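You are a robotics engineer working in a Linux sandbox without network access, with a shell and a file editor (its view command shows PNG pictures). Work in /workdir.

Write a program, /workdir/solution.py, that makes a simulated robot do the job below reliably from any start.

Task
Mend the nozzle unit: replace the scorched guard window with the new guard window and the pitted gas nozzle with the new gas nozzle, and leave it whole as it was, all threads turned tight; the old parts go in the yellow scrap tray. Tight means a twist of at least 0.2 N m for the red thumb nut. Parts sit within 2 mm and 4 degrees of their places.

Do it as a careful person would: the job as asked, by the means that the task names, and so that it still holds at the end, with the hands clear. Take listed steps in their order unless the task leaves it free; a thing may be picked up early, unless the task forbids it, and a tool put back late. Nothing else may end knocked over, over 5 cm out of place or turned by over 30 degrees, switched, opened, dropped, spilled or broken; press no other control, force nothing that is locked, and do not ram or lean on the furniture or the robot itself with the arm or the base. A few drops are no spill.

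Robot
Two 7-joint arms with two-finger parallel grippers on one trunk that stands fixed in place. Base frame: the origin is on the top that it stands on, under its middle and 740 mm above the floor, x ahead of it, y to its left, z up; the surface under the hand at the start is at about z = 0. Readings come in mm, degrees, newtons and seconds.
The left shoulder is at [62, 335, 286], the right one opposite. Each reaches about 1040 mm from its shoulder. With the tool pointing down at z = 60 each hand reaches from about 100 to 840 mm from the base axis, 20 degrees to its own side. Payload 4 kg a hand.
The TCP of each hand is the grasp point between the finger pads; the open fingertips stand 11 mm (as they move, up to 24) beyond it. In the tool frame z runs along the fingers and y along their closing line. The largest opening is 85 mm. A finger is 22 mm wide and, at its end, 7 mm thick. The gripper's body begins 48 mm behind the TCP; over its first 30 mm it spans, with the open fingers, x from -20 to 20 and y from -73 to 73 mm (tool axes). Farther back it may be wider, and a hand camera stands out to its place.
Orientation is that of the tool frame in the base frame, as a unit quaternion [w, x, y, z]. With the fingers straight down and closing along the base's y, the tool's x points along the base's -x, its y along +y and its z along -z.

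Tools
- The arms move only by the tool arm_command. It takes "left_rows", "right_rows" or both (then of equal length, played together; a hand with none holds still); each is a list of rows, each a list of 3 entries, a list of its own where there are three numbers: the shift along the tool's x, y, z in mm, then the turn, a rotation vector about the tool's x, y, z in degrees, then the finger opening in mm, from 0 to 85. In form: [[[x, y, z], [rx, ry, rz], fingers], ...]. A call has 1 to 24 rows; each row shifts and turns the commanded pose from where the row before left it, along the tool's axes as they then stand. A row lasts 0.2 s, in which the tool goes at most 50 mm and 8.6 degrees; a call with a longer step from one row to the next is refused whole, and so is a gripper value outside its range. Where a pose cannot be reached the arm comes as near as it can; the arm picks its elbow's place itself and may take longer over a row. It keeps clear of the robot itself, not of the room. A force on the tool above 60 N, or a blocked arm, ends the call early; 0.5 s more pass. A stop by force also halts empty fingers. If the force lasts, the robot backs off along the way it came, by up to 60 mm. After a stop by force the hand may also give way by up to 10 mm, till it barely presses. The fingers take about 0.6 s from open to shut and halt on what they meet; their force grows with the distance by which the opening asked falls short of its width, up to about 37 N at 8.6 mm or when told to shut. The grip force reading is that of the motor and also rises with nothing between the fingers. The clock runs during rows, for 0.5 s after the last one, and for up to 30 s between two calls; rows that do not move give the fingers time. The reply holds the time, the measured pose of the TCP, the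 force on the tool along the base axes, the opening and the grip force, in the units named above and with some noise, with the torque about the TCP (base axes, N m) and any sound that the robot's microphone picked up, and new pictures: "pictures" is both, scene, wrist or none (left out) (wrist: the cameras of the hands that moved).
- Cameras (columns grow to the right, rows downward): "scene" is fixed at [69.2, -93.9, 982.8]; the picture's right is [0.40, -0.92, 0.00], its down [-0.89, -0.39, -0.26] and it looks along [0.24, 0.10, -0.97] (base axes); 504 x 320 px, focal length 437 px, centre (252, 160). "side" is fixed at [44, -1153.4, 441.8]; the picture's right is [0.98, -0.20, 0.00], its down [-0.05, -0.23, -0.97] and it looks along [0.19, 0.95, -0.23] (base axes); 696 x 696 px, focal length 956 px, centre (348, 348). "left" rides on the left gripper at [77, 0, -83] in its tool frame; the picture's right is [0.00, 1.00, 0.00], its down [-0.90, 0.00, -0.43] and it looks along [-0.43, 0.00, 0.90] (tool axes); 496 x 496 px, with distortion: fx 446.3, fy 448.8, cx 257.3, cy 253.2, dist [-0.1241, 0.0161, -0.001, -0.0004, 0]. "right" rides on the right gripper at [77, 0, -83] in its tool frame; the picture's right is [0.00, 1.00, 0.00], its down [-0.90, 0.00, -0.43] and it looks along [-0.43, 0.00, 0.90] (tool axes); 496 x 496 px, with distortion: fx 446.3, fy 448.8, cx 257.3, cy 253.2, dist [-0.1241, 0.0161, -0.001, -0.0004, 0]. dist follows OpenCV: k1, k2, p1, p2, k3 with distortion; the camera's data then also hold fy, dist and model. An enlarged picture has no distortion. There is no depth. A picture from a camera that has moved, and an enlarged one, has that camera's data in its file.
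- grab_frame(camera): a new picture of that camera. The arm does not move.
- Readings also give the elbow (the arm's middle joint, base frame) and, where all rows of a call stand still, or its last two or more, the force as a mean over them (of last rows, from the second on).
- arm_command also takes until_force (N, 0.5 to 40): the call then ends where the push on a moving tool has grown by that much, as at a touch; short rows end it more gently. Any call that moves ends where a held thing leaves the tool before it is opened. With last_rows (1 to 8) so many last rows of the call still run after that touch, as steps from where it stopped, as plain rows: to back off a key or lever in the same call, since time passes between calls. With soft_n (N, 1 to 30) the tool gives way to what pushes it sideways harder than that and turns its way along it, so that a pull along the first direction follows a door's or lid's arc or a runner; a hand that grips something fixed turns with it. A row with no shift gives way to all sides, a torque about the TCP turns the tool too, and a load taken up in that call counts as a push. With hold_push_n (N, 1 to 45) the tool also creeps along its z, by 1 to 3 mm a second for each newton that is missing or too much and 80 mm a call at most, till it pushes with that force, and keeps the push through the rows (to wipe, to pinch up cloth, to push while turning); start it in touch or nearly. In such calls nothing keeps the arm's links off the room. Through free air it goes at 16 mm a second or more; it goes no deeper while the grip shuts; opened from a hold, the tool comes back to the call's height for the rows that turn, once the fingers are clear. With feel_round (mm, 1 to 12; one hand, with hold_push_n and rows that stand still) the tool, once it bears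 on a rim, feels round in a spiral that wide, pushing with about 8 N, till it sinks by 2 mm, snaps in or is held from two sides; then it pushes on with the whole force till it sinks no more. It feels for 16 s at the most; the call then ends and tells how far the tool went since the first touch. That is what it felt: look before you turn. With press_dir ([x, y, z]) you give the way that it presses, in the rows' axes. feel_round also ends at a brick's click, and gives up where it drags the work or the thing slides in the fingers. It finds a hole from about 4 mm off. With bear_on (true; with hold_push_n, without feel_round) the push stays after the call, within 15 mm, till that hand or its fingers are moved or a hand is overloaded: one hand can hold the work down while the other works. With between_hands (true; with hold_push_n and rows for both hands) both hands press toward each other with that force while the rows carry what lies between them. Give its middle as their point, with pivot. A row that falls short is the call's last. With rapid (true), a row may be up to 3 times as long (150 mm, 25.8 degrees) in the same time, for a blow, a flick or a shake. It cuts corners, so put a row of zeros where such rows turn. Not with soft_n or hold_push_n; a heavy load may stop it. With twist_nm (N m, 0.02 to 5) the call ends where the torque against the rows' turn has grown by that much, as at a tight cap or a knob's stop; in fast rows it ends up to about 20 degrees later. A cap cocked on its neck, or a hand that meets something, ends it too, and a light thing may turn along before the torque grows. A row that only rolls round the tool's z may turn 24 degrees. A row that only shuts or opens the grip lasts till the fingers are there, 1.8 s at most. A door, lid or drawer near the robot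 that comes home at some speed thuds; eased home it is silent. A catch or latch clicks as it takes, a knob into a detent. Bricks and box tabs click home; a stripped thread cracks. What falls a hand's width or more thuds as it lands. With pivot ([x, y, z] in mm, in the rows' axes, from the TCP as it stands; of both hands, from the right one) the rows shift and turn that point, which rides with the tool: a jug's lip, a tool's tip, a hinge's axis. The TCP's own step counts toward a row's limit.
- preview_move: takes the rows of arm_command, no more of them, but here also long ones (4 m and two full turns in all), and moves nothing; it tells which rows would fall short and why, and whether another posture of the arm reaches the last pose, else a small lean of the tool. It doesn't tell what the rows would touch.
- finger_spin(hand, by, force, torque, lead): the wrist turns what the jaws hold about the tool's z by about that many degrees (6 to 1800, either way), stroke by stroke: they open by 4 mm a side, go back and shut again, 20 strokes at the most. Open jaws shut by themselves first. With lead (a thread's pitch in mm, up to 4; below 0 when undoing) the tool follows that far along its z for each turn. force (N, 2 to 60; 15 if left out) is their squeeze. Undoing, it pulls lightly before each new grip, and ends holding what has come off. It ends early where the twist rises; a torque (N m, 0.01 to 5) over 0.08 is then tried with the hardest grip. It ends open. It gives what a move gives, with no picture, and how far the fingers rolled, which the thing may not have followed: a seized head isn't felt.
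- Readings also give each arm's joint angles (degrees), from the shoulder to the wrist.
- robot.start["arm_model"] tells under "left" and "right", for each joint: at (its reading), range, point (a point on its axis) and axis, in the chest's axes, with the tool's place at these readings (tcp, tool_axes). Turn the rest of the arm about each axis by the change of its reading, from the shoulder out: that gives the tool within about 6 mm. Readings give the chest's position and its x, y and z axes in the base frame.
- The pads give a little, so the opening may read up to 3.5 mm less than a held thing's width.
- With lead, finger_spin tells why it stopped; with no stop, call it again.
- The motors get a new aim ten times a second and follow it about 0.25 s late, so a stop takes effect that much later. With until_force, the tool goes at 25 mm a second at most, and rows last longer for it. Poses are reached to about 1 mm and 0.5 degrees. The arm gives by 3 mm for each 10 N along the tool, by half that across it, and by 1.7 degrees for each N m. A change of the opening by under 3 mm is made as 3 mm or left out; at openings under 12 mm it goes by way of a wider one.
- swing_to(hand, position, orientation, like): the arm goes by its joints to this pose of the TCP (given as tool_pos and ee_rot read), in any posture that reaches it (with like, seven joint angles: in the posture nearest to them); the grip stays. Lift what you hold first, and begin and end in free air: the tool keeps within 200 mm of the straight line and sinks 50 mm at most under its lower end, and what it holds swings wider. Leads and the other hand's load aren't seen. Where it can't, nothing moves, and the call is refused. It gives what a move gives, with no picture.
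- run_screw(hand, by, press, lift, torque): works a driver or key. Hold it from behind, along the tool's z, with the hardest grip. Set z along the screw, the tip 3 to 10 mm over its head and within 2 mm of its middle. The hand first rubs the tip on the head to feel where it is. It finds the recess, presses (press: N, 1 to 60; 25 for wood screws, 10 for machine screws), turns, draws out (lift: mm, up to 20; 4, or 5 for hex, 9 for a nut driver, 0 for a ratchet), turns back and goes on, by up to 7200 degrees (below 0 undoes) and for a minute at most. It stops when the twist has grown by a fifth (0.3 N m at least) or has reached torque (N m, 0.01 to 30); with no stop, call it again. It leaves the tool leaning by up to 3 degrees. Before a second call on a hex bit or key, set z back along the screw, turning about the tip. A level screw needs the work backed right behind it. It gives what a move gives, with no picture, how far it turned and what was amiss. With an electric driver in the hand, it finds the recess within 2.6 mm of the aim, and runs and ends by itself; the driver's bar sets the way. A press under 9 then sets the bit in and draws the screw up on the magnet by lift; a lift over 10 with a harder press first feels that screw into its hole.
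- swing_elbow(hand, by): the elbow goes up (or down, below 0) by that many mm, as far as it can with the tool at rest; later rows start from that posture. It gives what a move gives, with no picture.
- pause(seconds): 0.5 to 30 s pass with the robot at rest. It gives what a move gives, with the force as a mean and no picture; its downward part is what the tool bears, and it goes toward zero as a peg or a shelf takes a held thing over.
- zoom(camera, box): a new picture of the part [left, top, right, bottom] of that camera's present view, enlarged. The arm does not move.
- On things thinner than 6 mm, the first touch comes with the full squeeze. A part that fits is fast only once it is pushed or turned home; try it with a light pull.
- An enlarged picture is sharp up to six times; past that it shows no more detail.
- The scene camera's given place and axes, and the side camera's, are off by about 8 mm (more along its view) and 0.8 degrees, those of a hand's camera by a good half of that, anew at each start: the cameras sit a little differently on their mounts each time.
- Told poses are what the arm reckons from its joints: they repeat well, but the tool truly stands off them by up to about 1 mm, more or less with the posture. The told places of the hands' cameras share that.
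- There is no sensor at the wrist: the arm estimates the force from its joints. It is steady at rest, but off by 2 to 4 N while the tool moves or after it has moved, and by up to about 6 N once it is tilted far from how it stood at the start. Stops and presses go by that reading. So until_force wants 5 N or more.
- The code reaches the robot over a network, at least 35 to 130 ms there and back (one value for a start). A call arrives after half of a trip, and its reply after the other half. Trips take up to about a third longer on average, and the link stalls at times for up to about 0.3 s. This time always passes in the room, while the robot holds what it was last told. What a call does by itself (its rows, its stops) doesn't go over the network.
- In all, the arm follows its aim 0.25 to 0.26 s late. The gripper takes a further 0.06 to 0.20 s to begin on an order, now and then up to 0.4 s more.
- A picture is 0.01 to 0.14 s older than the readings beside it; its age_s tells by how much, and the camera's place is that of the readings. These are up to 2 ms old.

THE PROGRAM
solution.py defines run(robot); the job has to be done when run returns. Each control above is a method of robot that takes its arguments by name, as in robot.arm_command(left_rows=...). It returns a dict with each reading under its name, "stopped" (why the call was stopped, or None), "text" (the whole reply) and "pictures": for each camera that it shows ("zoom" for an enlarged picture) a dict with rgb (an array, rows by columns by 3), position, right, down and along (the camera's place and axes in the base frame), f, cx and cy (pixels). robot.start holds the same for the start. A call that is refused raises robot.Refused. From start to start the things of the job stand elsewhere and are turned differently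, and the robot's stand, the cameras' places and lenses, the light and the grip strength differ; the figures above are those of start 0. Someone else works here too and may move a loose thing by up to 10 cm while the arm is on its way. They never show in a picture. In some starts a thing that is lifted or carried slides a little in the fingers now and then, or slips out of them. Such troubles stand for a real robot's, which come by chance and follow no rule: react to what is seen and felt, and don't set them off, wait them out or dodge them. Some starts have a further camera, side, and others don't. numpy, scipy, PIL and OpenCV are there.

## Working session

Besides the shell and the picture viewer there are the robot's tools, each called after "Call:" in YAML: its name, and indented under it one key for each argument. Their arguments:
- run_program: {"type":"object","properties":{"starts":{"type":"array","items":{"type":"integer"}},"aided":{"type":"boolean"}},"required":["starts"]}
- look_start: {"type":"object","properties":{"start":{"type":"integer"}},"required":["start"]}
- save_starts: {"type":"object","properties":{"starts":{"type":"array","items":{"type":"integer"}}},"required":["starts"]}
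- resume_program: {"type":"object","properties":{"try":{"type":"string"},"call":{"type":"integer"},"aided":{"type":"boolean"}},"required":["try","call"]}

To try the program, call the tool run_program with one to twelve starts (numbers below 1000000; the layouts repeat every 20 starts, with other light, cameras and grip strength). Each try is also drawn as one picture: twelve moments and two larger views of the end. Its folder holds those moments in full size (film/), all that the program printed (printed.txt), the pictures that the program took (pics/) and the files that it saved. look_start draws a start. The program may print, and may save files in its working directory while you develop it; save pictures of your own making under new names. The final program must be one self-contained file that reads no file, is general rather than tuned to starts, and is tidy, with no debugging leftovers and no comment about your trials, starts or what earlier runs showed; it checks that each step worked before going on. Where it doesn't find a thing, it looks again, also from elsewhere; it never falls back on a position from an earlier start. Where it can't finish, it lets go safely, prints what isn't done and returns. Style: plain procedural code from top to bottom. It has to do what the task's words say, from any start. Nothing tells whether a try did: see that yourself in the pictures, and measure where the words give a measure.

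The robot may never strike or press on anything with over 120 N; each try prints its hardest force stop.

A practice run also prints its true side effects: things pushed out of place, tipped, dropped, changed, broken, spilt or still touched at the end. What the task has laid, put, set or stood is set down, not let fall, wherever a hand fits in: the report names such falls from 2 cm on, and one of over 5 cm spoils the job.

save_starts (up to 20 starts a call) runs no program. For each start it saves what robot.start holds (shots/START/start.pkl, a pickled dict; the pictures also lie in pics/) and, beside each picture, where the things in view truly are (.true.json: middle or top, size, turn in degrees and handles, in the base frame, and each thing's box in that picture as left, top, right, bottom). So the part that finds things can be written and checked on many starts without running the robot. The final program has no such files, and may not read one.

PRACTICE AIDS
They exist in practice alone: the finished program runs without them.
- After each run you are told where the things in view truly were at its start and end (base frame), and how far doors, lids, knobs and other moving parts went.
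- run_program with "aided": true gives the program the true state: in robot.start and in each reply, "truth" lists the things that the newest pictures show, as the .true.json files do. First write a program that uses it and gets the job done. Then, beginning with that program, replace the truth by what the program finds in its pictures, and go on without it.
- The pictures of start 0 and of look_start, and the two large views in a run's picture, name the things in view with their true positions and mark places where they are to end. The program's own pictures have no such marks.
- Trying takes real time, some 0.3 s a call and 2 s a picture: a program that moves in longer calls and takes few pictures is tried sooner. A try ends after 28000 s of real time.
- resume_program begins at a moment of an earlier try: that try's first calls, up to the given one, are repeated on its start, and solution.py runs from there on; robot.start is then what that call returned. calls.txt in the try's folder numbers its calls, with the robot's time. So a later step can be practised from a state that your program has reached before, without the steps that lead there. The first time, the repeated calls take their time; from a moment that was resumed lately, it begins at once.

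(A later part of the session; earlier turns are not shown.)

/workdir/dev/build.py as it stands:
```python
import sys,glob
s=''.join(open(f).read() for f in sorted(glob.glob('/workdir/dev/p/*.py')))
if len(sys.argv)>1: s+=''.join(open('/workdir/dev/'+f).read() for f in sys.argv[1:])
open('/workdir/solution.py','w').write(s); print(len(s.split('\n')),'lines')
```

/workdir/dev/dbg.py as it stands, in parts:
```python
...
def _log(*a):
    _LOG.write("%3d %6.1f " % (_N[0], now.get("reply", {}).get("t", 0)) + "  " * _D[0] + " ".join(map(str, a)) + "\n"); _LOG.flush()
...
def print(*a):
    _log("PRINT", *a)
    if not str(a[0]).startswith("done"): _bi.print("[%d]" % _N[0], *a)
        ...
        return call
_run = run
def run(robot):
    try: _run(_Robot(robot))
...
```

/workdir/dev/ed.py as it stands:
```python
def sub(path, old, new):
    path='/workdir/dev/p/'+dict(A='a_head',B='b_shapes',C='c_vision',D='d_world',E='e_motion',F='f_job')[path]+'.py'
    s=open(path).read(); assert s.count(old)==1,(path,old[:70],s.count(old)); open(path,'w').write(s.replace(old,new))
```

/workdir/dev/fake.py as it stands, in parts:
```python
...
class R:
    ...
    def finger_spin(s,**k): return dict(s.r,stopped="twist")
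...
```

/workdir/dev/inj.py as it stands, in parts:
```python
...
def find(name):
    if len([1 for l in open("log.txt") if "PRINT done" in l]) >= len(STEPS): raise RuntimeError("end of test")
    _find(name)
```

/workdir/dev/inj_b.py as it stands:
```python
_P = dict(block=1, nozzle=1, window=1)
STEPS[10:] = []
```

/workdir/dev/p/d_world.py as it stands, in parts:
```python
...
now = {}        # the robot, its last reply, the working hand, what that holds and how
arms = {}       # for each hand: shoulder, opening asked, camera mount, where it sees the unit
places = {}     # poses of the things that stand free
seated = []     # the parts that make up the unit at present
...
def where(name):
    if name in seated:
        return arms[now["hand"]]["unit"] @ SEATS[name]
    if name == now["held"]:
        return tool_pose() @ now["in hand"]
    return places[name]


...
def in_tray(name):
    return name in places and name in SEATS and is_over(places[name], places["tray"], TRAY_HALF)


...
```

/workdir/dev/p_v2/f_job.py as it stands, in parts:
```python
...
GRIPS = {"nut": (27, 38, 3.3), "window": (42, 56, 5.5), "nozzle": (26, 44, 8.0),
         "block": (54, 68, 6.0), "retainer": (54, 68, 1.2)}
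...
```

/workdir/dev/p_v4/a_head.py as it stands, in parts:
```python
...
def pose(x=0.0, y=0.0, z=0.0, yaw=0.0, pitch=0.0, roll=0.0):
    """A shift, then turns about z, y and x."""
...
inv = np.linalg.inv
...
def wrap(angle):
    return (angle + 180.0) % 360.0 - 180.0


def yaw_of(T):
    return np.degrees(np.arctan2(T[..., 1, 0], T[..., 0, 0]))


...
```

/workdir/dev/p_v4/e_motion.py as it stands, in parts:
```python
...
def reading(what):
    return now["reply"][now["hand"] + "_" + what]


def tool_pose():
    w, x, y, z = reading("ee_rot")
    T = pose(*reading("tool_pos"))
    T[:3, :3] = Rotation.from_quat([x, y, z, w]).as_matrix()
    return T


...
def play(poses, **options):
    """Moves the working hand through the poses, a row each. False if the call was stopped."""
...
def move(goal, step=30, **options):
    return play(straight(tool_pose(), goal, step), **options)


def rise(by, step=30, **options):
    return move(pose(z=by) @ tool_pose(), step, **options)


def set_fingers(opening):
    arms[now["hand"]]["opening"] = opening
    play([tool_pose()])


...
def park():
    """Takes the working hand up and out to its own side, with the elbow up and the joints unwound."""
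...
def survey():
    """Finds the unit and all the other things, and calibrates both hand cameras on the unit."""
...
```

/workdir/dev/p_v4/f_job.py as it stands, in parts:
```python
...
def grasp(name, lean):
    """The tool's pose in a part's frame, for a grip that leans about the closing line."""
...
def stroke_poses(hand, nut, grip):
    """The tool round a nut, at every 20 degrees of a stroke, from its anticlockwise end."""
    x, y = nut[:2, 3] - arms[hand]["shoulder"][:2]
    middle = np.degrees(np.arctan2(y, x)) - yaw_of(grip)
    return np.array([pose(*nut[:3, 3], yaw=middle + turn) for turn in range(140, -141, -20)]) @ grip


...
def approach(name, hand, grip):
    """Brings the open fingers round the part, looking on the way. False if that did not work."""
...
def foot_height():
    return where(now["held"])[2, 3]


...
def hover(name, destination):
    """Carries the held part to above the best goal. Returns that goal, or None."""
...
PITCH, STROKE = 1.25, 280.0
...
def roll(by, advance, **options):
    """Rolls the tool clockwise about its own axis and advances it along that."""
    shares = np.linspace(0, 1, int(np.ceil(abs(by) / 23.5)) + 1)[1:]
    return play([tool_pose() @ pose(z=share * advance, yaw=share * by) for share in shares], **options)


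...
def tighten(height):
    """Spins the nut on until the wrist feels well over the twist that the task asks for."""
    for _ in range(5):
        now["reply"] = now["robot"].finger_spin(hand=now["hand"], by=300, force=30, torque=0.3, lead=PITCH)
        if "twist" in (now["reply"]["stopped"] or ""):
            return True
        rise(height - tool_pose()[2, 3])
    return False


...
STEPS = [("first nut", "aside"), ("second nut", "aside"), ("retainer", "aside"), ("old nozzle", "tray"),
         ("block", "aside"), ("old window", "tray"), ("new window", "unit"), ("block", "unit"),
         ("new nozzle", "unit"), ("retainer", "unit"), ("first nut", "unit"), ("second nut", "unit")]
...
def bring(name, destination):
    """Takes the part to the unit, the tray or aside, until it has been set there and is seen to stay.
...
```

```bash
cd /workdir; cat > dev/tq.py <<'E'

def run(robot):
    now.update({"robot": robot, "reply": robot.start, "hand": "right", "held": None, "scene shift": pose()})
    for hand, y in (("left", 335), ("right", -335)):
        arms[hand] = dict(shoulder=np.array([62., y, 286]), opening=85, unit=pose(285, 30, 0, -90))
    now["reply"] = robot.pause(seconds=0.5)
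    seated.extend(["stand", "new window", "block", "new nozzle", "retainer", "first nut", "second nut"])
    places["leaflet"] = pose(541, 145, 0, -92) @ pose(0, -29.5, 132.5, roll=63)
    now["hand"] = "left"; park(); now["hand"] = "right"; park()
    for name in ("first nut", "second nut"):
        grip = grasp(name, 0)
        start = inv(where(name)) @ stroke_poses("right", where(name), grip)[3]
        approach(name, "right", start)
        def nut():
            t = robot.grab_frame(camera="right")["truth"]
            return min([x for x in t if "nut" in x["name"] and "centre" in x], key=lambda x: np.linalg.norm(np.array(x["centre"][:2]) - where(name)[:2, 3]))["yaw"]
        def probe(tq, n=12):
            y = yaw_of(tool_pose()); ok = play([tool_pose() @ pose(yaw=2 * k) for k in range(1, n + 1)], twist_nm=tq)
            return "%.2f:%s" % (tq, "-" if ok else "%.0f" % wrap(y - yaw_of(tool_pose())))
        home = tool_pose()
        if name == "first nut":
            for tq in (0.05, 0.1, 0.15, 0.2):
                print("open", [probe(tq) for _ in range(4)]); move(home)
        out = ["nut %.0f" % nut()]
        for tq in (0.15, 0.2, 0.25, 0.3, 0.35, 0.4, 0.45, 0.5):
            set_fingers(0); out.append(probe(tq)); set_fingers(36); out.append("(%.0f)" % nut())
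        move(home)
        for k in range(3):
            set_fingers(0); roll(200, 0); set_fingers(36); roll(-200, 0); out.append("stroke (%.0f)" % nut())
        print(name, *out, "grip", reading("finger_force"))
        set_fingers(38); rise(60)
E
python3 dev/build.py tq.py; tail -1 runs/018_start305/calls.txt; grep finger_sp runs/018_start305/log.txt | cut -c1-110
```

```text
1506 lines
415 816.5 s swing_to
345  633.5     * R finger_sp 0 {'by': 300, 'force': 30, 'torque': 0.3, 'lead': 1.25} <285.2 -22.0 126.0|42.5 0
400  790.3     * R finger_sp 0 {'by': 300, 'force': 30, 'torque': 0.3, 'lead': 1.25} <284.9 82.4 125.9|-7.9 0.
```

Call:
resume_program:
  try: "018_start305"
  call: 415
  aided: true

```text
start 305: the program ran to its end; ended at 1009 s after 140 calls; force stops 0; side effects: none; picture: runs/022_start305/film.png
truly, at the start (base frame, mm): new guard window middle [335.0, 150.0, 7.0], turned 33.0 degrees; cross jet block middle [285.0, 30.0, 79.0], turned -90.0 degrees; new gas nozzle middle [291.0, 226.0, 24.0], turned -91.0 degrees; nozzle retainer middle [285.0, 30.0, 95.0], turned -90.0 degrees; red thumb nut middle [285.0, 82.0, 106.0], turned -90.0 degrees; red thumb nut middle [285.0, -22.0, 106.0], turned -90.0 degrees; scorched guard window middle [285.0, 30.0, 69.0], turned -90.0 degrees; pitted gas nozzle middle [285.0, 30.0, 110.0], turned -90.0 degrees; yellow scrap tray top [157.0, -138.0, 4.0], turned -96.0 degrees; nozzle unit leaflet middle [541.0, 145.0, 133.0], turned -92.0 degrees; yellow scrap tray middle [157.0, -138.0, 15.0], turned -96.0 degrees
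truly, at the end (base frame, mm): new guard window middle [285.0, 30.0, 69.0], turned 34.0 degrees; cross jet block middle [285.0, 30.0, 79.0], turned -90.0 degrees; new gas nozzle middle [285.0, 30.0, 110.0], turned -92.0 degrees; nozzle retainer middle [285.0, 31.0, 95.0], turned -90.0 degrees; red thumb nut middle [285.0, 82.0, 106.0], turned -6.0 degrees; red thumb nut middle [285.0, -22.0, 106.0], turned -6.0 degrees; scorched guard window middle [159.0, -108.0, 11.0], turned -66.0 degrees; pitted gas nozzle middle [152.0, -166.0, 28.0], turned -125.0 degrees; yellow scrap tray top [157.0, -138.0, 4.0], turned -96.0 degrees; yellow scrap tray middle [157.0, -138.0, 15.0], turned -96.0 degrees; nozzle unit leaflet middle [541.0, 145.0, 133.0], turned -92.0 degrees
open ['0.05:-', '0.05:2', '0.05:-', '0.05:2']
open ['0.10:-', '0.10:20', '0.10:-', '0.10:19']
open ['0.15:22', '0.15:-', '0.15:14', '0.15:6']
open ['0.20:13', '0.20:-', '0.20:16', '0.20:-']
first nut nut -3 0.15:8 (-3) 0.20:3 (-3) 0.25:1 (-3) 0.30:1 (-3) 0.35:1 (-3) 0.40:1 (-4) 0.45:1 (-4) 0.50:1 (-4) stroke (-4) stroke (-5) stroke (-6) grip 0.0
second nut nut -3 0.15:1 (-3) 0.20:1 (-3) 0.25:1 (-3) 0.30:1 (-2) 0.35:3 (-3) 0.40:- (-3) 0.45:- (-4) 0.50:2 (-4) stroke (-5) stroke (-5) stroke (-6) grip 0.0
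```

Call:
resume_program:
  try: "018_start305"
  call: 2
  aided: true

```text
start 305: the program ran to its end; ended at 226 s after 147 calls; force stops 0; side effects: none; picture: runs/023_start305/film.png
truly, at the start (base frame, mm): new guard window middle [335.0, 150.0, 7.0], turned 33.0 degrees; cross jet block middle [285.0, 30.0, 79.0], turned -90.0 degrees; new gas nozzle middle [291.0, 226.0, 24.0], turned -91.0 degrees; nozzle retainer middle [285.0, 30.0, 95.0], turned -90.0 degrees; red thumb nut middle [285.0, 82.0, 106.0], turned -90.0 degrees; red thumb nut middle [285.0, -22.0, 106.0], turned -90.0 degrees; scorched guard window middle [285.0, 30.0, 69.0], turned -90.0 degrees; pitted gas nozzle middle [285.0, 30.0, 110.0], turned -90.0 degrees; yellow scrap tray top [157.0, -138.0, 4.0], turned -96.0 degrees; nozzle unit leaflet middle [541.0, 145.0, 133.0], turned -92.0 degrees; yellow scrap tray middle [157.0, -138.0, 15.0], turned -96.0 degrees
truly, at the end (base frame, mm): new guard window middle [335.0, 150.0, 7.0], turned 33.0 degrees; cross jet block middle [285.0, 30.0, 79.0], turned -90.0 degrees; new gas nozzle middle [291.0, 226.0, 24.0], turned -91.0 degrees; nozzle retainer middle [285.0, 30.0, 95.0], turned -90.0 degrees; red thumb nut middle [285.0, 82.0, 106.0], turned -123.0 degrees; red thumb nut middle [285.0, -22.0, 106.0], turned -124.0 degrees; pitted gas nozzle middle [285.0, 30.0, 110.0], turned -90.0 degrees; yellow scrap tray top [157.0, -138.0, 4.0], turned -96.0 degrees; yellow scrap tray middle [157.0, -138.0, 15.0], turned -96.0 degrees; nozzle unit leaflet middle [541.0, 145.0, 133.0], turned -92.0 degrees
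open ['0.05:-', '0.05:9', '0.05:11', '0.05:8']
open ['0.10:-', '0.10:6', '0.10:-', '0.10:11']
open ['0.15:16', '0.15:-', '0.15:22', '0.15:-']
open ['0.20:-', '0.20:-', '0.20:-', '0.20:-']
first nut nut -90 0.15:2 (-92) 0.20:19 (-105) 0.25:1 (-105) 0.30:8 (-112) 0.35:2 (-113) 0.40:1 (-115) 0.45:7 (-118) 0.50:2 (-119) stroke (-121) stroke (-122) stroke (-123) grip 0.0
second nut nut -90 0.15:2 (-92) 0.20:3 (-95) 0.25:16 (-111) 0.30:1 (-111) 0.35:1 (-112) 0.40:2 (-113) 0.45:- (-118) 0.50:7 (-119) stroke (-122) stroke (-123) stroke (-124) grip 0.0
```

```bash
cd /workdir; sed -i 's/pose(285, 30, 0, -90)/pose(335, -20, 0, -90)/; s/pose(541, 145, 0, -92)/pose(610, -67, 0, -98)/; s/if name == "first nut":/if 0:/; s/set_fingers(0); roll(200, 0); set_fingers(36)/set_fingers(0); roll(200, 0); out.append("F%.0f" % reading("finger_force")); set_fingers(36)/' dev/tq.py; python3 dev/build.py tq.py
```

```text
1506 lines
```

Call:
resume_program:
  try: "018_start304"
  call: 2
  aided: true

```text
start 304: the program ran to its end; ended at 171 s after 126 calls; force stops 0; side effects: none; picture: runs/024_start304/film.png
truly, at the start (base frame, mm): new guard window middle [345.0, 113.0, 7.0], turned -11.0 degrees; cross jet block middle [335.0, -20.0, 79.0], turned -90.0 degrees; new gas nozzle middle [150.0, 144.0, 24.0], turned 16.0 degrees; nozzle retainer middle [335.0, -20.0, 95.0], turned -90.0 degrees; red thumb nut middle [335.0, 32.0, 106.0], turned -90.0 degrees; red thumb nut middle [335.0, -72.0, 106.0], turned -90.0 degrees; pitted gas nozzle middle [335.0, -20.0, 110.0], turned -90.0 degrees; yellow scrap tray top [298.0, -289.0, 4.0], turned -83.0 degrees; nozzle unit leaflet middle [610.0, -67.0, 133.0], turned -98.0 degrees; yellow scrap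 tray middle [298.0, -289.0, 15.0], turned -83.0 degrees
truly, at the end (base frame, mm): new guard window middle [345.0, 113.0, 7.0], turned -11.0 degrees; cross jet block middle [335.0, -20.0, 79.0], turned -90.0 degrees; new gas nozzle middle [150.0, 144.0, 24.0], turned 16.0 degrees; nozzle retainer middle [335.0, -20.0, 95.0], turned -90.0 degrees; red thumb nut middle [335.0, 32.0, 106.0], turned -123.0 degrees; red thumb nut middle [335.0, -72.0, 106.0], turned -124.0 degrees; pitted gas nozzle middle [335.0, -20.0, 110.0], turned -90.0 degrees; yellow scrap tray top [298.0, -289.0, 4.0], turned -83.0 degrees; nozzle unit leaflet middle [610.0, -67.0, 133.0], turned -98.0 degrees; yellow scrap tray middle [298.0, -289.0, 15.0], turned -83.0 degrees
first nut nut -90 0.15:3 (-93) 0.20:8 (-101) 0.25:2 (-103) 0.30:5 (-108) 0.35:3 (-112) 0.40:2 (-114) 0.45:2 (-115) 0.50:4 (-116) F42 stroke (-122) F43 stroke (-123) F42 stroke (-123) grip 0.1
second nut nut -90 0.15:4 (-94) 0.20:6 (-100) 0.25:2 (-103) 0.30:6 (-108) 0.35:- (-116) 0.40:22 (-117) 0.45:3 (-118) 0.50:- (-120) F43 stroke (-122) F43 stroke (-123) F43 stroke (-124) grip 0.1
```

Call:
resume_program:
  try: "018_start304"
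  call: 423
  aided: true

```text
start 304: the program ran to its end; ended at 967 s after 120 calls; force stops 0; side effects: none; picture: runs/025_start304/film.png
truly, at the start (base frame, mm): new guard window middle [345.0, 113.0, 7.0], turned -11.0 degrees; cross jet block middle [335.0, -20.0, 79.0], turned -90.0 degrees; new gas nozzle middle [150.0, 144.0, 24.0], turned 16.0 degrees; nozzle retainer middle [335.0, -20.0, 95.0], turned -90.0 degrees; red thumb nut middle [335.0, 32.0, 106.0], turned -90.0 degrees; red thumb nut middle [335.0, -72.0, 106.0], turned -90.0 degrees; pitted gas nozzle middle [335.0, -20.0, 110.0], turned -90.0 degrees; yellow scrap tray top [298.0, -289.0, 4.0], turned -83.0 degrees; nozzle unit leaflet middle [610.0, -67.0, 133.0], turned -98.0 degrees; yellow scrap tray middle [298.0, -289.0, 15.0], turned -83.0 degrees
truly, at the end (base frame, mm): cross jet block middle [335.0, -20.0, 79.0], turned -90.0 degrees; new gas nozzle middle [335.0, -20.0, 110.0], turned 15.0 degrees; nozzle retainer middle [335.0, -20.0, 95.0], turned -90.0 degrees; red thumb nut middle [335.0, 32.0, 106.0], turned -4.0 degrees; red thumb nut middle [335.0, -72.0, 106.0], turned 46.0 degrees; scorched guard window middle [302.0, -322.0, 11.0], turned -93.0 degrees; pitted gas nozzle middle [290.0, -258.0, 28.0], turned -93.0 degrees; yellow scrap tray top [298.0, -289.0, 4.0], turned -83.0 degrees; yellow scrap tray middle [298.0, -289.0, 15.0], turned -83.0 degrees; nozzle unit leaflet middle [610.0, -67.0, 133.0], turned -98.0 degrees
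first nut nut 0 0.15:0 (0) 0.20:0 (0) 0.25:1 (0) 0.30:1 (0) 0.35:2 (0) 0.40:- (-1) 0.45:- (-1) 0.50:- (-2) F43 stroke (-3) F43 stroke (-4) F42 stroke (-4) grip 0.0
second nut nut 50 0.15:1 (51) 0.20:1 (51) 0.25:9 (50) 0.30:1 (50) 0.35:- (50) 0.40:- (49) 0.45:19 (49) 0.50:- (48) F42 stroke (47) F43 stroke (47) F42 stroke (46) grip 0.0
```

```bash
cd /workdir; python3 - <<'E'
exec(open('/workdir/dev/ed.py').read())
sub('F','''    """Spins the nut on until the wrist feels well over the twist that the task asks for."""
    for _ in range(5):
        now["reply"] = now["robot"].finger_spin(hand=now["hand"], by=300, force=30, torque=0.3, lead=PITCH)
        if "twist" in (now["reply"]["stopped"] or ""):
            return True
''','''    """Spins the nut on until the wrist feels well over the twist that the task asks for, then hand-tight."""
    for _ in range(5):
        now["reply"] = now["robot"].finger_spin(hand=now["hand"], by=300, force=30, torque=0.3, lead=PITCH)
        if "twist" in (now["reply"]["stopped"] or ""):
            set_fingers(0)
            roll(70, 0)
            set_fingers(GRIPS["nut"][1])
            return True
''')
s=open('/workdir/dev/p/f_job.py').read()
a=s.index('def run(robot):')
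s=s[:a]+'''def check_tray():
    """Makes sure that both old parts lie in the tray."""
    find("tray")
    for name in ("old nozzle", "old window"):
        find(name)
        if not in_tray(name):
            bring(name, "tray")


def give_up():
    """Sets down what the hand holds, or opens it where it is, and lifts it clear."""
    if now["held"]:
        with suppress(Exception):
            hover(now["held"], "aside")
        with suppress(Slipped):
            rise(-foot_height() - 15, 4, until_force=7)
    now["held"] = None
    set_fingers(min(reading("opening") + 12, 85))
    rise(70)


def run(robot):
    now.update({"robot": robot, "reply": robot.start, "hand": "right", "held": None, "scene shift": pose()})
    for hand in ("left", "right"):
        base = np.add(robot.start["arm_model"][hand]["point"][0], robot.start["chest position"])
        arms[hand] = dict(shoulder=np.r_[base[:2], robot.start["chest position"][2]], opening=85)
    to_do = list(STEPS)
    try:
        survey()
        while to_do:
            bring(*to_do[0])
            print("done: %s to %s" % to_do.pop(0))
        check_tray()
        print("done: the unit is mended and the old parts lie in the tray")
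    except Exception as trouble:
        print(f"stopped: {trouble}")
        print("not done: " + (", ".join("%s to %s" % step for step in to_do) or "the last look into the tray"))
        give_up()
    park()
'''
open('/workdir/dev/p/f_job.py','w').write(s)
E
python3 - <<'E'
s=open('/workdir/dev/dbg.py').read()
if 'give_up' not in s:
    s=s.replace('_run = run\n','_gu = give_up\ndef give_up():\n    _log(_tb.format_exc()); _gu()\n_run = run\n')
    open('/workdir/dev/dbg.py','w').write(s)
E
cat dev/inj_n.py dev/inj_r.py; python3 dev/fake.py 3 | cut -c1-60; python3 dev/build.py dbg.py inj.py inj_b.py
```

```text
_P = dict(nut=1)
STEPS[2:] = [("first nut", "unit"), ("second nut", "unit")]
_P = dict(retainer=1)
STEPS[2:] = [("retainer", "aside"), ("retainer", "unit")] * 3
3 t=505 calls=264 pics=70 cpu=7 firstnut R -99/0>470,-140 30
1607 lines
```

```bash
cd /workdir; ls; ls dev; wc -l dev/p/* solution.py; cat dev/build.py
```

```text
dev
pics
runs
shots
solution.py
start0
a.png
b.png
build.py
cal.pkl
cases.pkl
chain.py
cov.py
dbg.py
e1.py
e2.py
e3.py
e4.py
e5.py
ed.py
ev.py
fake.py
inj.py
inj_b.py
inj_n.py
inj_r.py
lg.sh
lib0.py
lib1.py
mk.py
mont.py
off.py
p
p_v1
p_v2
p_v3
p_v4
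scenes0.png
scenes1.png
sk.sh
summ.py
t1.py
t10.py
t11.py
t12.py
t13.py
t14.py
t15.py
t16.py
t17.py
t18.py
t19.py
t2.py
t20.py
t21.py
t22.py
t23.py
t24.py
t25.py
t26.py
t2b.py
t2c.py
t3.py
t4.py
t5.py
t6.py
t7.py
t8.py
t9.py
tq.py
v1.py
view.py
    59 dev/p/a_head.py
   135 dev/p/b_shapes.py
   182 dev/p/c_vision.py
   186 dev/p/d_world.py
   359 dev/p/e_motion.py
   567 dev/p/f_job.py
  1606 solution.py
  3094 total
import sys,glob
s=''.join(open(f).read() for f in sorted(glob.glob('/workdir/dev/p/*.py')))
if len(sys.argv)>1: s+=''.join(open('/workdir/dev/'+f).read() for f in sys.argv[1:])
open('/workdir/solution.py','w').write(s); print(len(s.split('\n')),'lines')
```

```bash
cd /workdir; cat dev/p/a_head* dev/p/b_shapes*
```

```text
"""Mend the nozzle unit: new guard window, new gas nozzle, old ones into the scrap tray.

Lengths are in mm, angles in degrees, poses are 4 x 4 matrices in the base frame.
Things are found by colour, measured by fitting their edges in the hand cameras,
and moved with whichever hand reaches them with room to spare.
"""
from contextlib import suppress
from itertools import combinations, product

import cv2
import numpy as np
from scipy.optimize import least_squares
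from scipy.spatial.transform import Rotation


# ---------------------------------------------------------------- poses

def pose(x=0.0, y=0.0, z=0.0, yaw=0.0, pitch=0.0, roll=0.0):
    """A shift, then turns about z, y and x."""
    (cz, cy, cx), (sz, sy, sx) = (f(np.radians([yaw, pitch, roll])) for f in (np.cos, np.sin))
    return np.array([[cz * cy, cz * sy * sx - sz * cx, cz * sy * cx + sz * sx, x],
                     [sz * cy, sz * sy * sx + cz * cx, sz * sy * cx - cz * sx, y],
                     [-sy, cy * sx, cy * cx, z],
                     [0.0, 0.0, 0.0, 1.0]])


inv = np.linalg.inv


def apply(T, points):
    """Points moved by one pose, or by each of a stack of poses."""
    return points @ np.swapaxes(T[..., :3, :3], -1, -2) + T[..., None, :3, 3]


def wrap(angle):
    return (angle + 180.0) % 360.0 - 180.0


def yaw_of(T):
    return np.degrees(np.arctan2(T[..., 1, 0], T[..., 0, 0]))


def angle_between(a, b):
    return np.degrees(np.arccos(np.clip(np.sum(a * b, axis=-1), -1.0, 1.0)))


def unit_length(v):
    return v / (np.linalg.norm(v, axis=-1, keepdims=True) + 1e-9)


def distance(A, B):
    return np.linalg.norm(A[:3, 3] - B[:3, 3])


def turn_between(A, B):
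    """The rotation vector that turns A into B, in A's axes."""
    return Rotation.from_matrix(A[:3, :3].T @ B[:3, :3]).as_rotvec(degrees=True)


# ---------------------------------------------------------------- shapes

def prism(z0, z1, r, r_top=None, size=None, at=(0, 0), hole=False, rims="tb"):
    """A cylinder, a cone or, with size, a box with corner radius r; rims names its sharp edges."""
    half = (0.0, 0.0) if size is None else (size[0] / 2 - r, size[1] / 2 - r)
    return dict(z=(z0, z1), r=(r, r if r_top is None else r_top), half=half, at=at,
                hole=hole, rims=rims)


def box(x0, x1, y0, y1, z0, z1, rims=""):
    return prism(z0, z1, 0.5, size=(abs(x1 - x0), abs(y1 - y0)),
                 at=((x0 + x1) / 2, (y0 + y1) / 2), rims=rims)


STUDS = ((-52, 0), (52, 0))
STUD_TOP = 106.0
# Each shape begins with its widest prism; holes follow what they are cut from.
SHAPES = {
    "nut": [prism(5, 16, 13.5), prism(0, 5, 8, rims="b"), prism(0, 16, 4.3, hole=True)],
    "window": [prism(0, 14, 21), prism(0, 4.5, 17, hole=True, rims="b"), prism(9.5, 14, 17, hole=True, rims="t")],
    "pane": [prism(5, 12, 16)],
    "nozzle": [prism(0, 6, 17), prism(6, 26, 13, rims="b"), prism(26, 48, 13, 6.5, rims="t"),
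               prism(0, 48, 4.3, hole=True, rims="t"), prism(0, 26, 10.5, hole=True, rims="b")],
    "retainer": [prism(0, 6, 14, size=(132, 54)), prism(0, 6, 14, hole=True)]
                + [prism(0, 6, 4.8, at=at, hole=True, rims="t") for at in STUDS],
    "block": [prism(0, 26, 14, size=(132, 54)), prism(20, 26, 17.9, hole=True, rims="t"),
              prism(10, 20, 10.8, hole=True), prism(0, 10, 21.8, hole=True, rims="b")]
             + [prism(0, 26, 4.8, at=at, hole=True) for at in STUDS],
    "stand": [prism(0, 6, 0.5, size=(130, 96), rims="t"), prism(6, 56, 30, rims=""),
              prism(54, 66, 14, size=(132, 54)), prism(62, 66, 21.8, hole=True, rims="t")]
             + [prism(66, STUD_TOP, 4, at=at, rims="") for at in STUDS],
    "tray": [prism(0, 30, 9, 12, size=(144, 124)), prism(4, 30, 9, size=(144, 124), hole=True, rims="t")],
    "leaflet": [prism(0, 2, 0.5, size=(420, 297), rims="t")],
}
HEIGHTS = {"nut": 16, "window": 14, "nozzle": 48, "block": 26, "retainer": 6}
# For each kind of part: width between the pads, opening to pass over it, fingertips' height over its foot.
GRIPS = {"nut": (27, 38, 3.3), "window": (42, 56, 5.5), "nozzle": (26, 44, 8.0),
         "block": (54, 68, 6.0), "retainer": (54, 68, 1.2)}
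# The ways in which a thing can rest on a level face, the usual one first.
RESTS = {
    "nut": [pose(), pose(0, 9, 13.5, roll=90), pose(0, -9, 13.5, roll=-90), pose(z=16, roll=180)],
    "window": [pose(), pose(0, 7, 21, roll=90), pose(0, -7, 21, roll=-90)],
    "nozzle": [pose(), pose(0, 20, 17.85, roll=101.3), pose(0, -20, 17.85, roll=-101.3)],
    "block": [pose(), pose(-13, 0, 66, pitch=90), pose(13, 0, 66, pitch=-90), pose(z=26, roll=180),
              pose(0, 13, 27, roll=90), pose(0, -13, 27, roll=-90)],
    "retainer": [pose()], "tray": [pose()], "leaflet": [pose(z=132.5, roll=63)],
}
# Some ways in which a fallen plate can lean on something.
LEANS = [pose(z=66 * abs(np.sin(np.radians(a))), pitch=a) for a in (-28, -12, 12, 28)]
LEANS += [pose(z=27 * abs(np.sin(np.radians(a))), roll=a) for a in (-32, -15, 15, 32)]

# Bounds on log(red / green), log(blue / green) and log brightness, all relative to the table top.
COLOURS = {
    "table": ((-0.05, -0.07, -0.9), (0.05, 0.06, 0.6)),
    "red": ((0.6, -0.3, -9.0), (9.0, 0.5, 9.0)),
    "blue": ((-9.0, 0.38, -9.0), (-0.3, 9.0, 9.0)),
    "white": ((-0.14, 0.065, -1.0), (0.04, 0.25, 9.0)),
    "copper": ((0.2, -0.7, -1.25), (0.85, 0.12, 9.0)),
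    "brass": ((-0.12, -1.2, -1.0), (0.24, -0.1, 9.0)),
    "glass": ((-0.27, 0.17, -0.7), (-0.1, 0.35, 0.0)),
    "yellow": ((-0.05, -9.0, -9.0), (0.33, -0.3, 9.0)),
    "burnt": ((0.04, -0.65, -9.0), (0.55, 0.14, -0.75)),
    "brown": ((0.06, -0.6, -9.0), (0.5, 0.08, -0.45)),
}


def fingertip(opening):
    """How far the fingertips stand beyond the TCP."""
    return 24.2 - 57.15 * (1 - np.sqrt(1 - ((opening / 2 - 6) / 57.15) ** 2))


def hand_shape(opening):
    tip, y = fingertip(opening), opening / 2
    shape = [box(-11, 11, s * y, s * (y + 7), tip - 38, tip) for s in (-1, 1)]
    shape += [box(-11, 11, s * (y + 7), s * (y + 14), tip - 38, tip - 6) for s in (-1, 1)]
    shape += [box(-18, 18, s * y, s * (y + 33), tip - 62, tip - 38) for s in (-1, 1)]
    return shape + [box(-20, 20, -73, 73, -85, -48), prism(-340, -60, 48, rims=""),
                    box(55, 102, -18, 18, -115, -68), box(-64, -40, -18, 18, -122, -78),
                    box(40, 87, -47, 47, -162, -133)]


def outline(part, level, step):
    """Evenly spaced points round the lower (0) or upper (1) rim of a prism."""
    turn = np.radians(np.repeat([0, 90, 180, 270], 10) + np.tile(np.linspace(0, 90, 10), 4))
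    corners = np.repeat([[1, 1], [-1, 1], [-1, -1], [1, -1]], 10, axis=0) * part["half"]
    line = part["at"] + corners + part["r"][level] * np.c_[np.cos(turn), np.sin(turn)]
    line = np.vstack([line, line[:1]])
    along = np.r_[0, np.cumsum(np.linalg.norm(np.diff(line, axis=0), axis=1))]
    s = np.linspace(0, along[-1], max(16, int(along[-1] / step)), endpoint=False)
    return np.c_[np.interp(s, along, line[:, 0]), np.interp(s, along, line[:, 1]),
                 np.full(len(s), float(part["z"][level]))]


def inside(shape, points, skin=0.0):
    """Which points lie in the shape, deeper than skin."""
    solid = np.zeros(points.shape[:-1], bool)
    for part in shape:
        (z0, z1), (r0, r1) = part["z"], part["r"]
        depth = -skin if part["hole"] else skin
        layer = (points[..., 2] > z0 + min(depth, 0)) & (points[..., 2] < z1 - min(depth, 0))
        p = points[layer]
        out = np.maximum(np.abs(p[:, :2] - part["at"]) - part["half"], 0)
        layer[layer] = np.hypot(*out.T) < r0 + (r1 - r0) * (p[:, 2] - z0) / (z1 - z0) - depth
        solid = solid & ~layer if part["hole"] else solid | layer
    return solid


def filling(shape, count):
    """Up to count points strewn through the shape."""
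    rims = np.vstack([outline(part, level, 10) for part in shape for level in (0, 1)])
    points = np.random.default_rng(0).uniform(rims.min(axis=0), rims.max(axis=0), (8 * count, 3))
    return points[inside(shape, points)][:count]


def sharp_edges(shape, eye, step):
    """Points and directions along a shape's rims, and along its outline as seen from eye."""
    points, directions = [], []
    for part in shape:
        for level in (0, 1):
            if "bt"[level] in part["rims"]:
                rim = outline(part, level, step)
                points.append(rim)
                directions.append(np.roll(rim, -1, axis=0) - np.roll(rim, 1, axis=0))
        (z0, z1), (r0, r1) = part["z"], part["r"]
        towards = eye[:2] - part["at"]
        cosine = (r0 + (r1 - r0) * (eye[2] - z0) / (z1 - z0)) / (np.hypot(*towards) + 1e-6)
        if part["rims"] and not part["hole"] and not any(part["half"]) and abs(cosine) < 1:
            for turn in np.arctan2(towards[1], towards[0]) + np.array([-1, 1]) * np.arccos(cosine):
                ends = np.c_[part["at"] + np.outer([r0, r1], [np.cos(turn), np.sin(turn)]), [z0, z1]]
                share = np.linspace(0.1, 0.9, max(2, int((z1 - z0) / step)))[:, None]
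                points.append(ends[0] + share * (ends[1] - ends[0]))
                directions.append(np.repeat([ends[1] - ends[0]], len(share), axis=0))
    return np.vstack(points), unit_length(np.vstack(directions))
```

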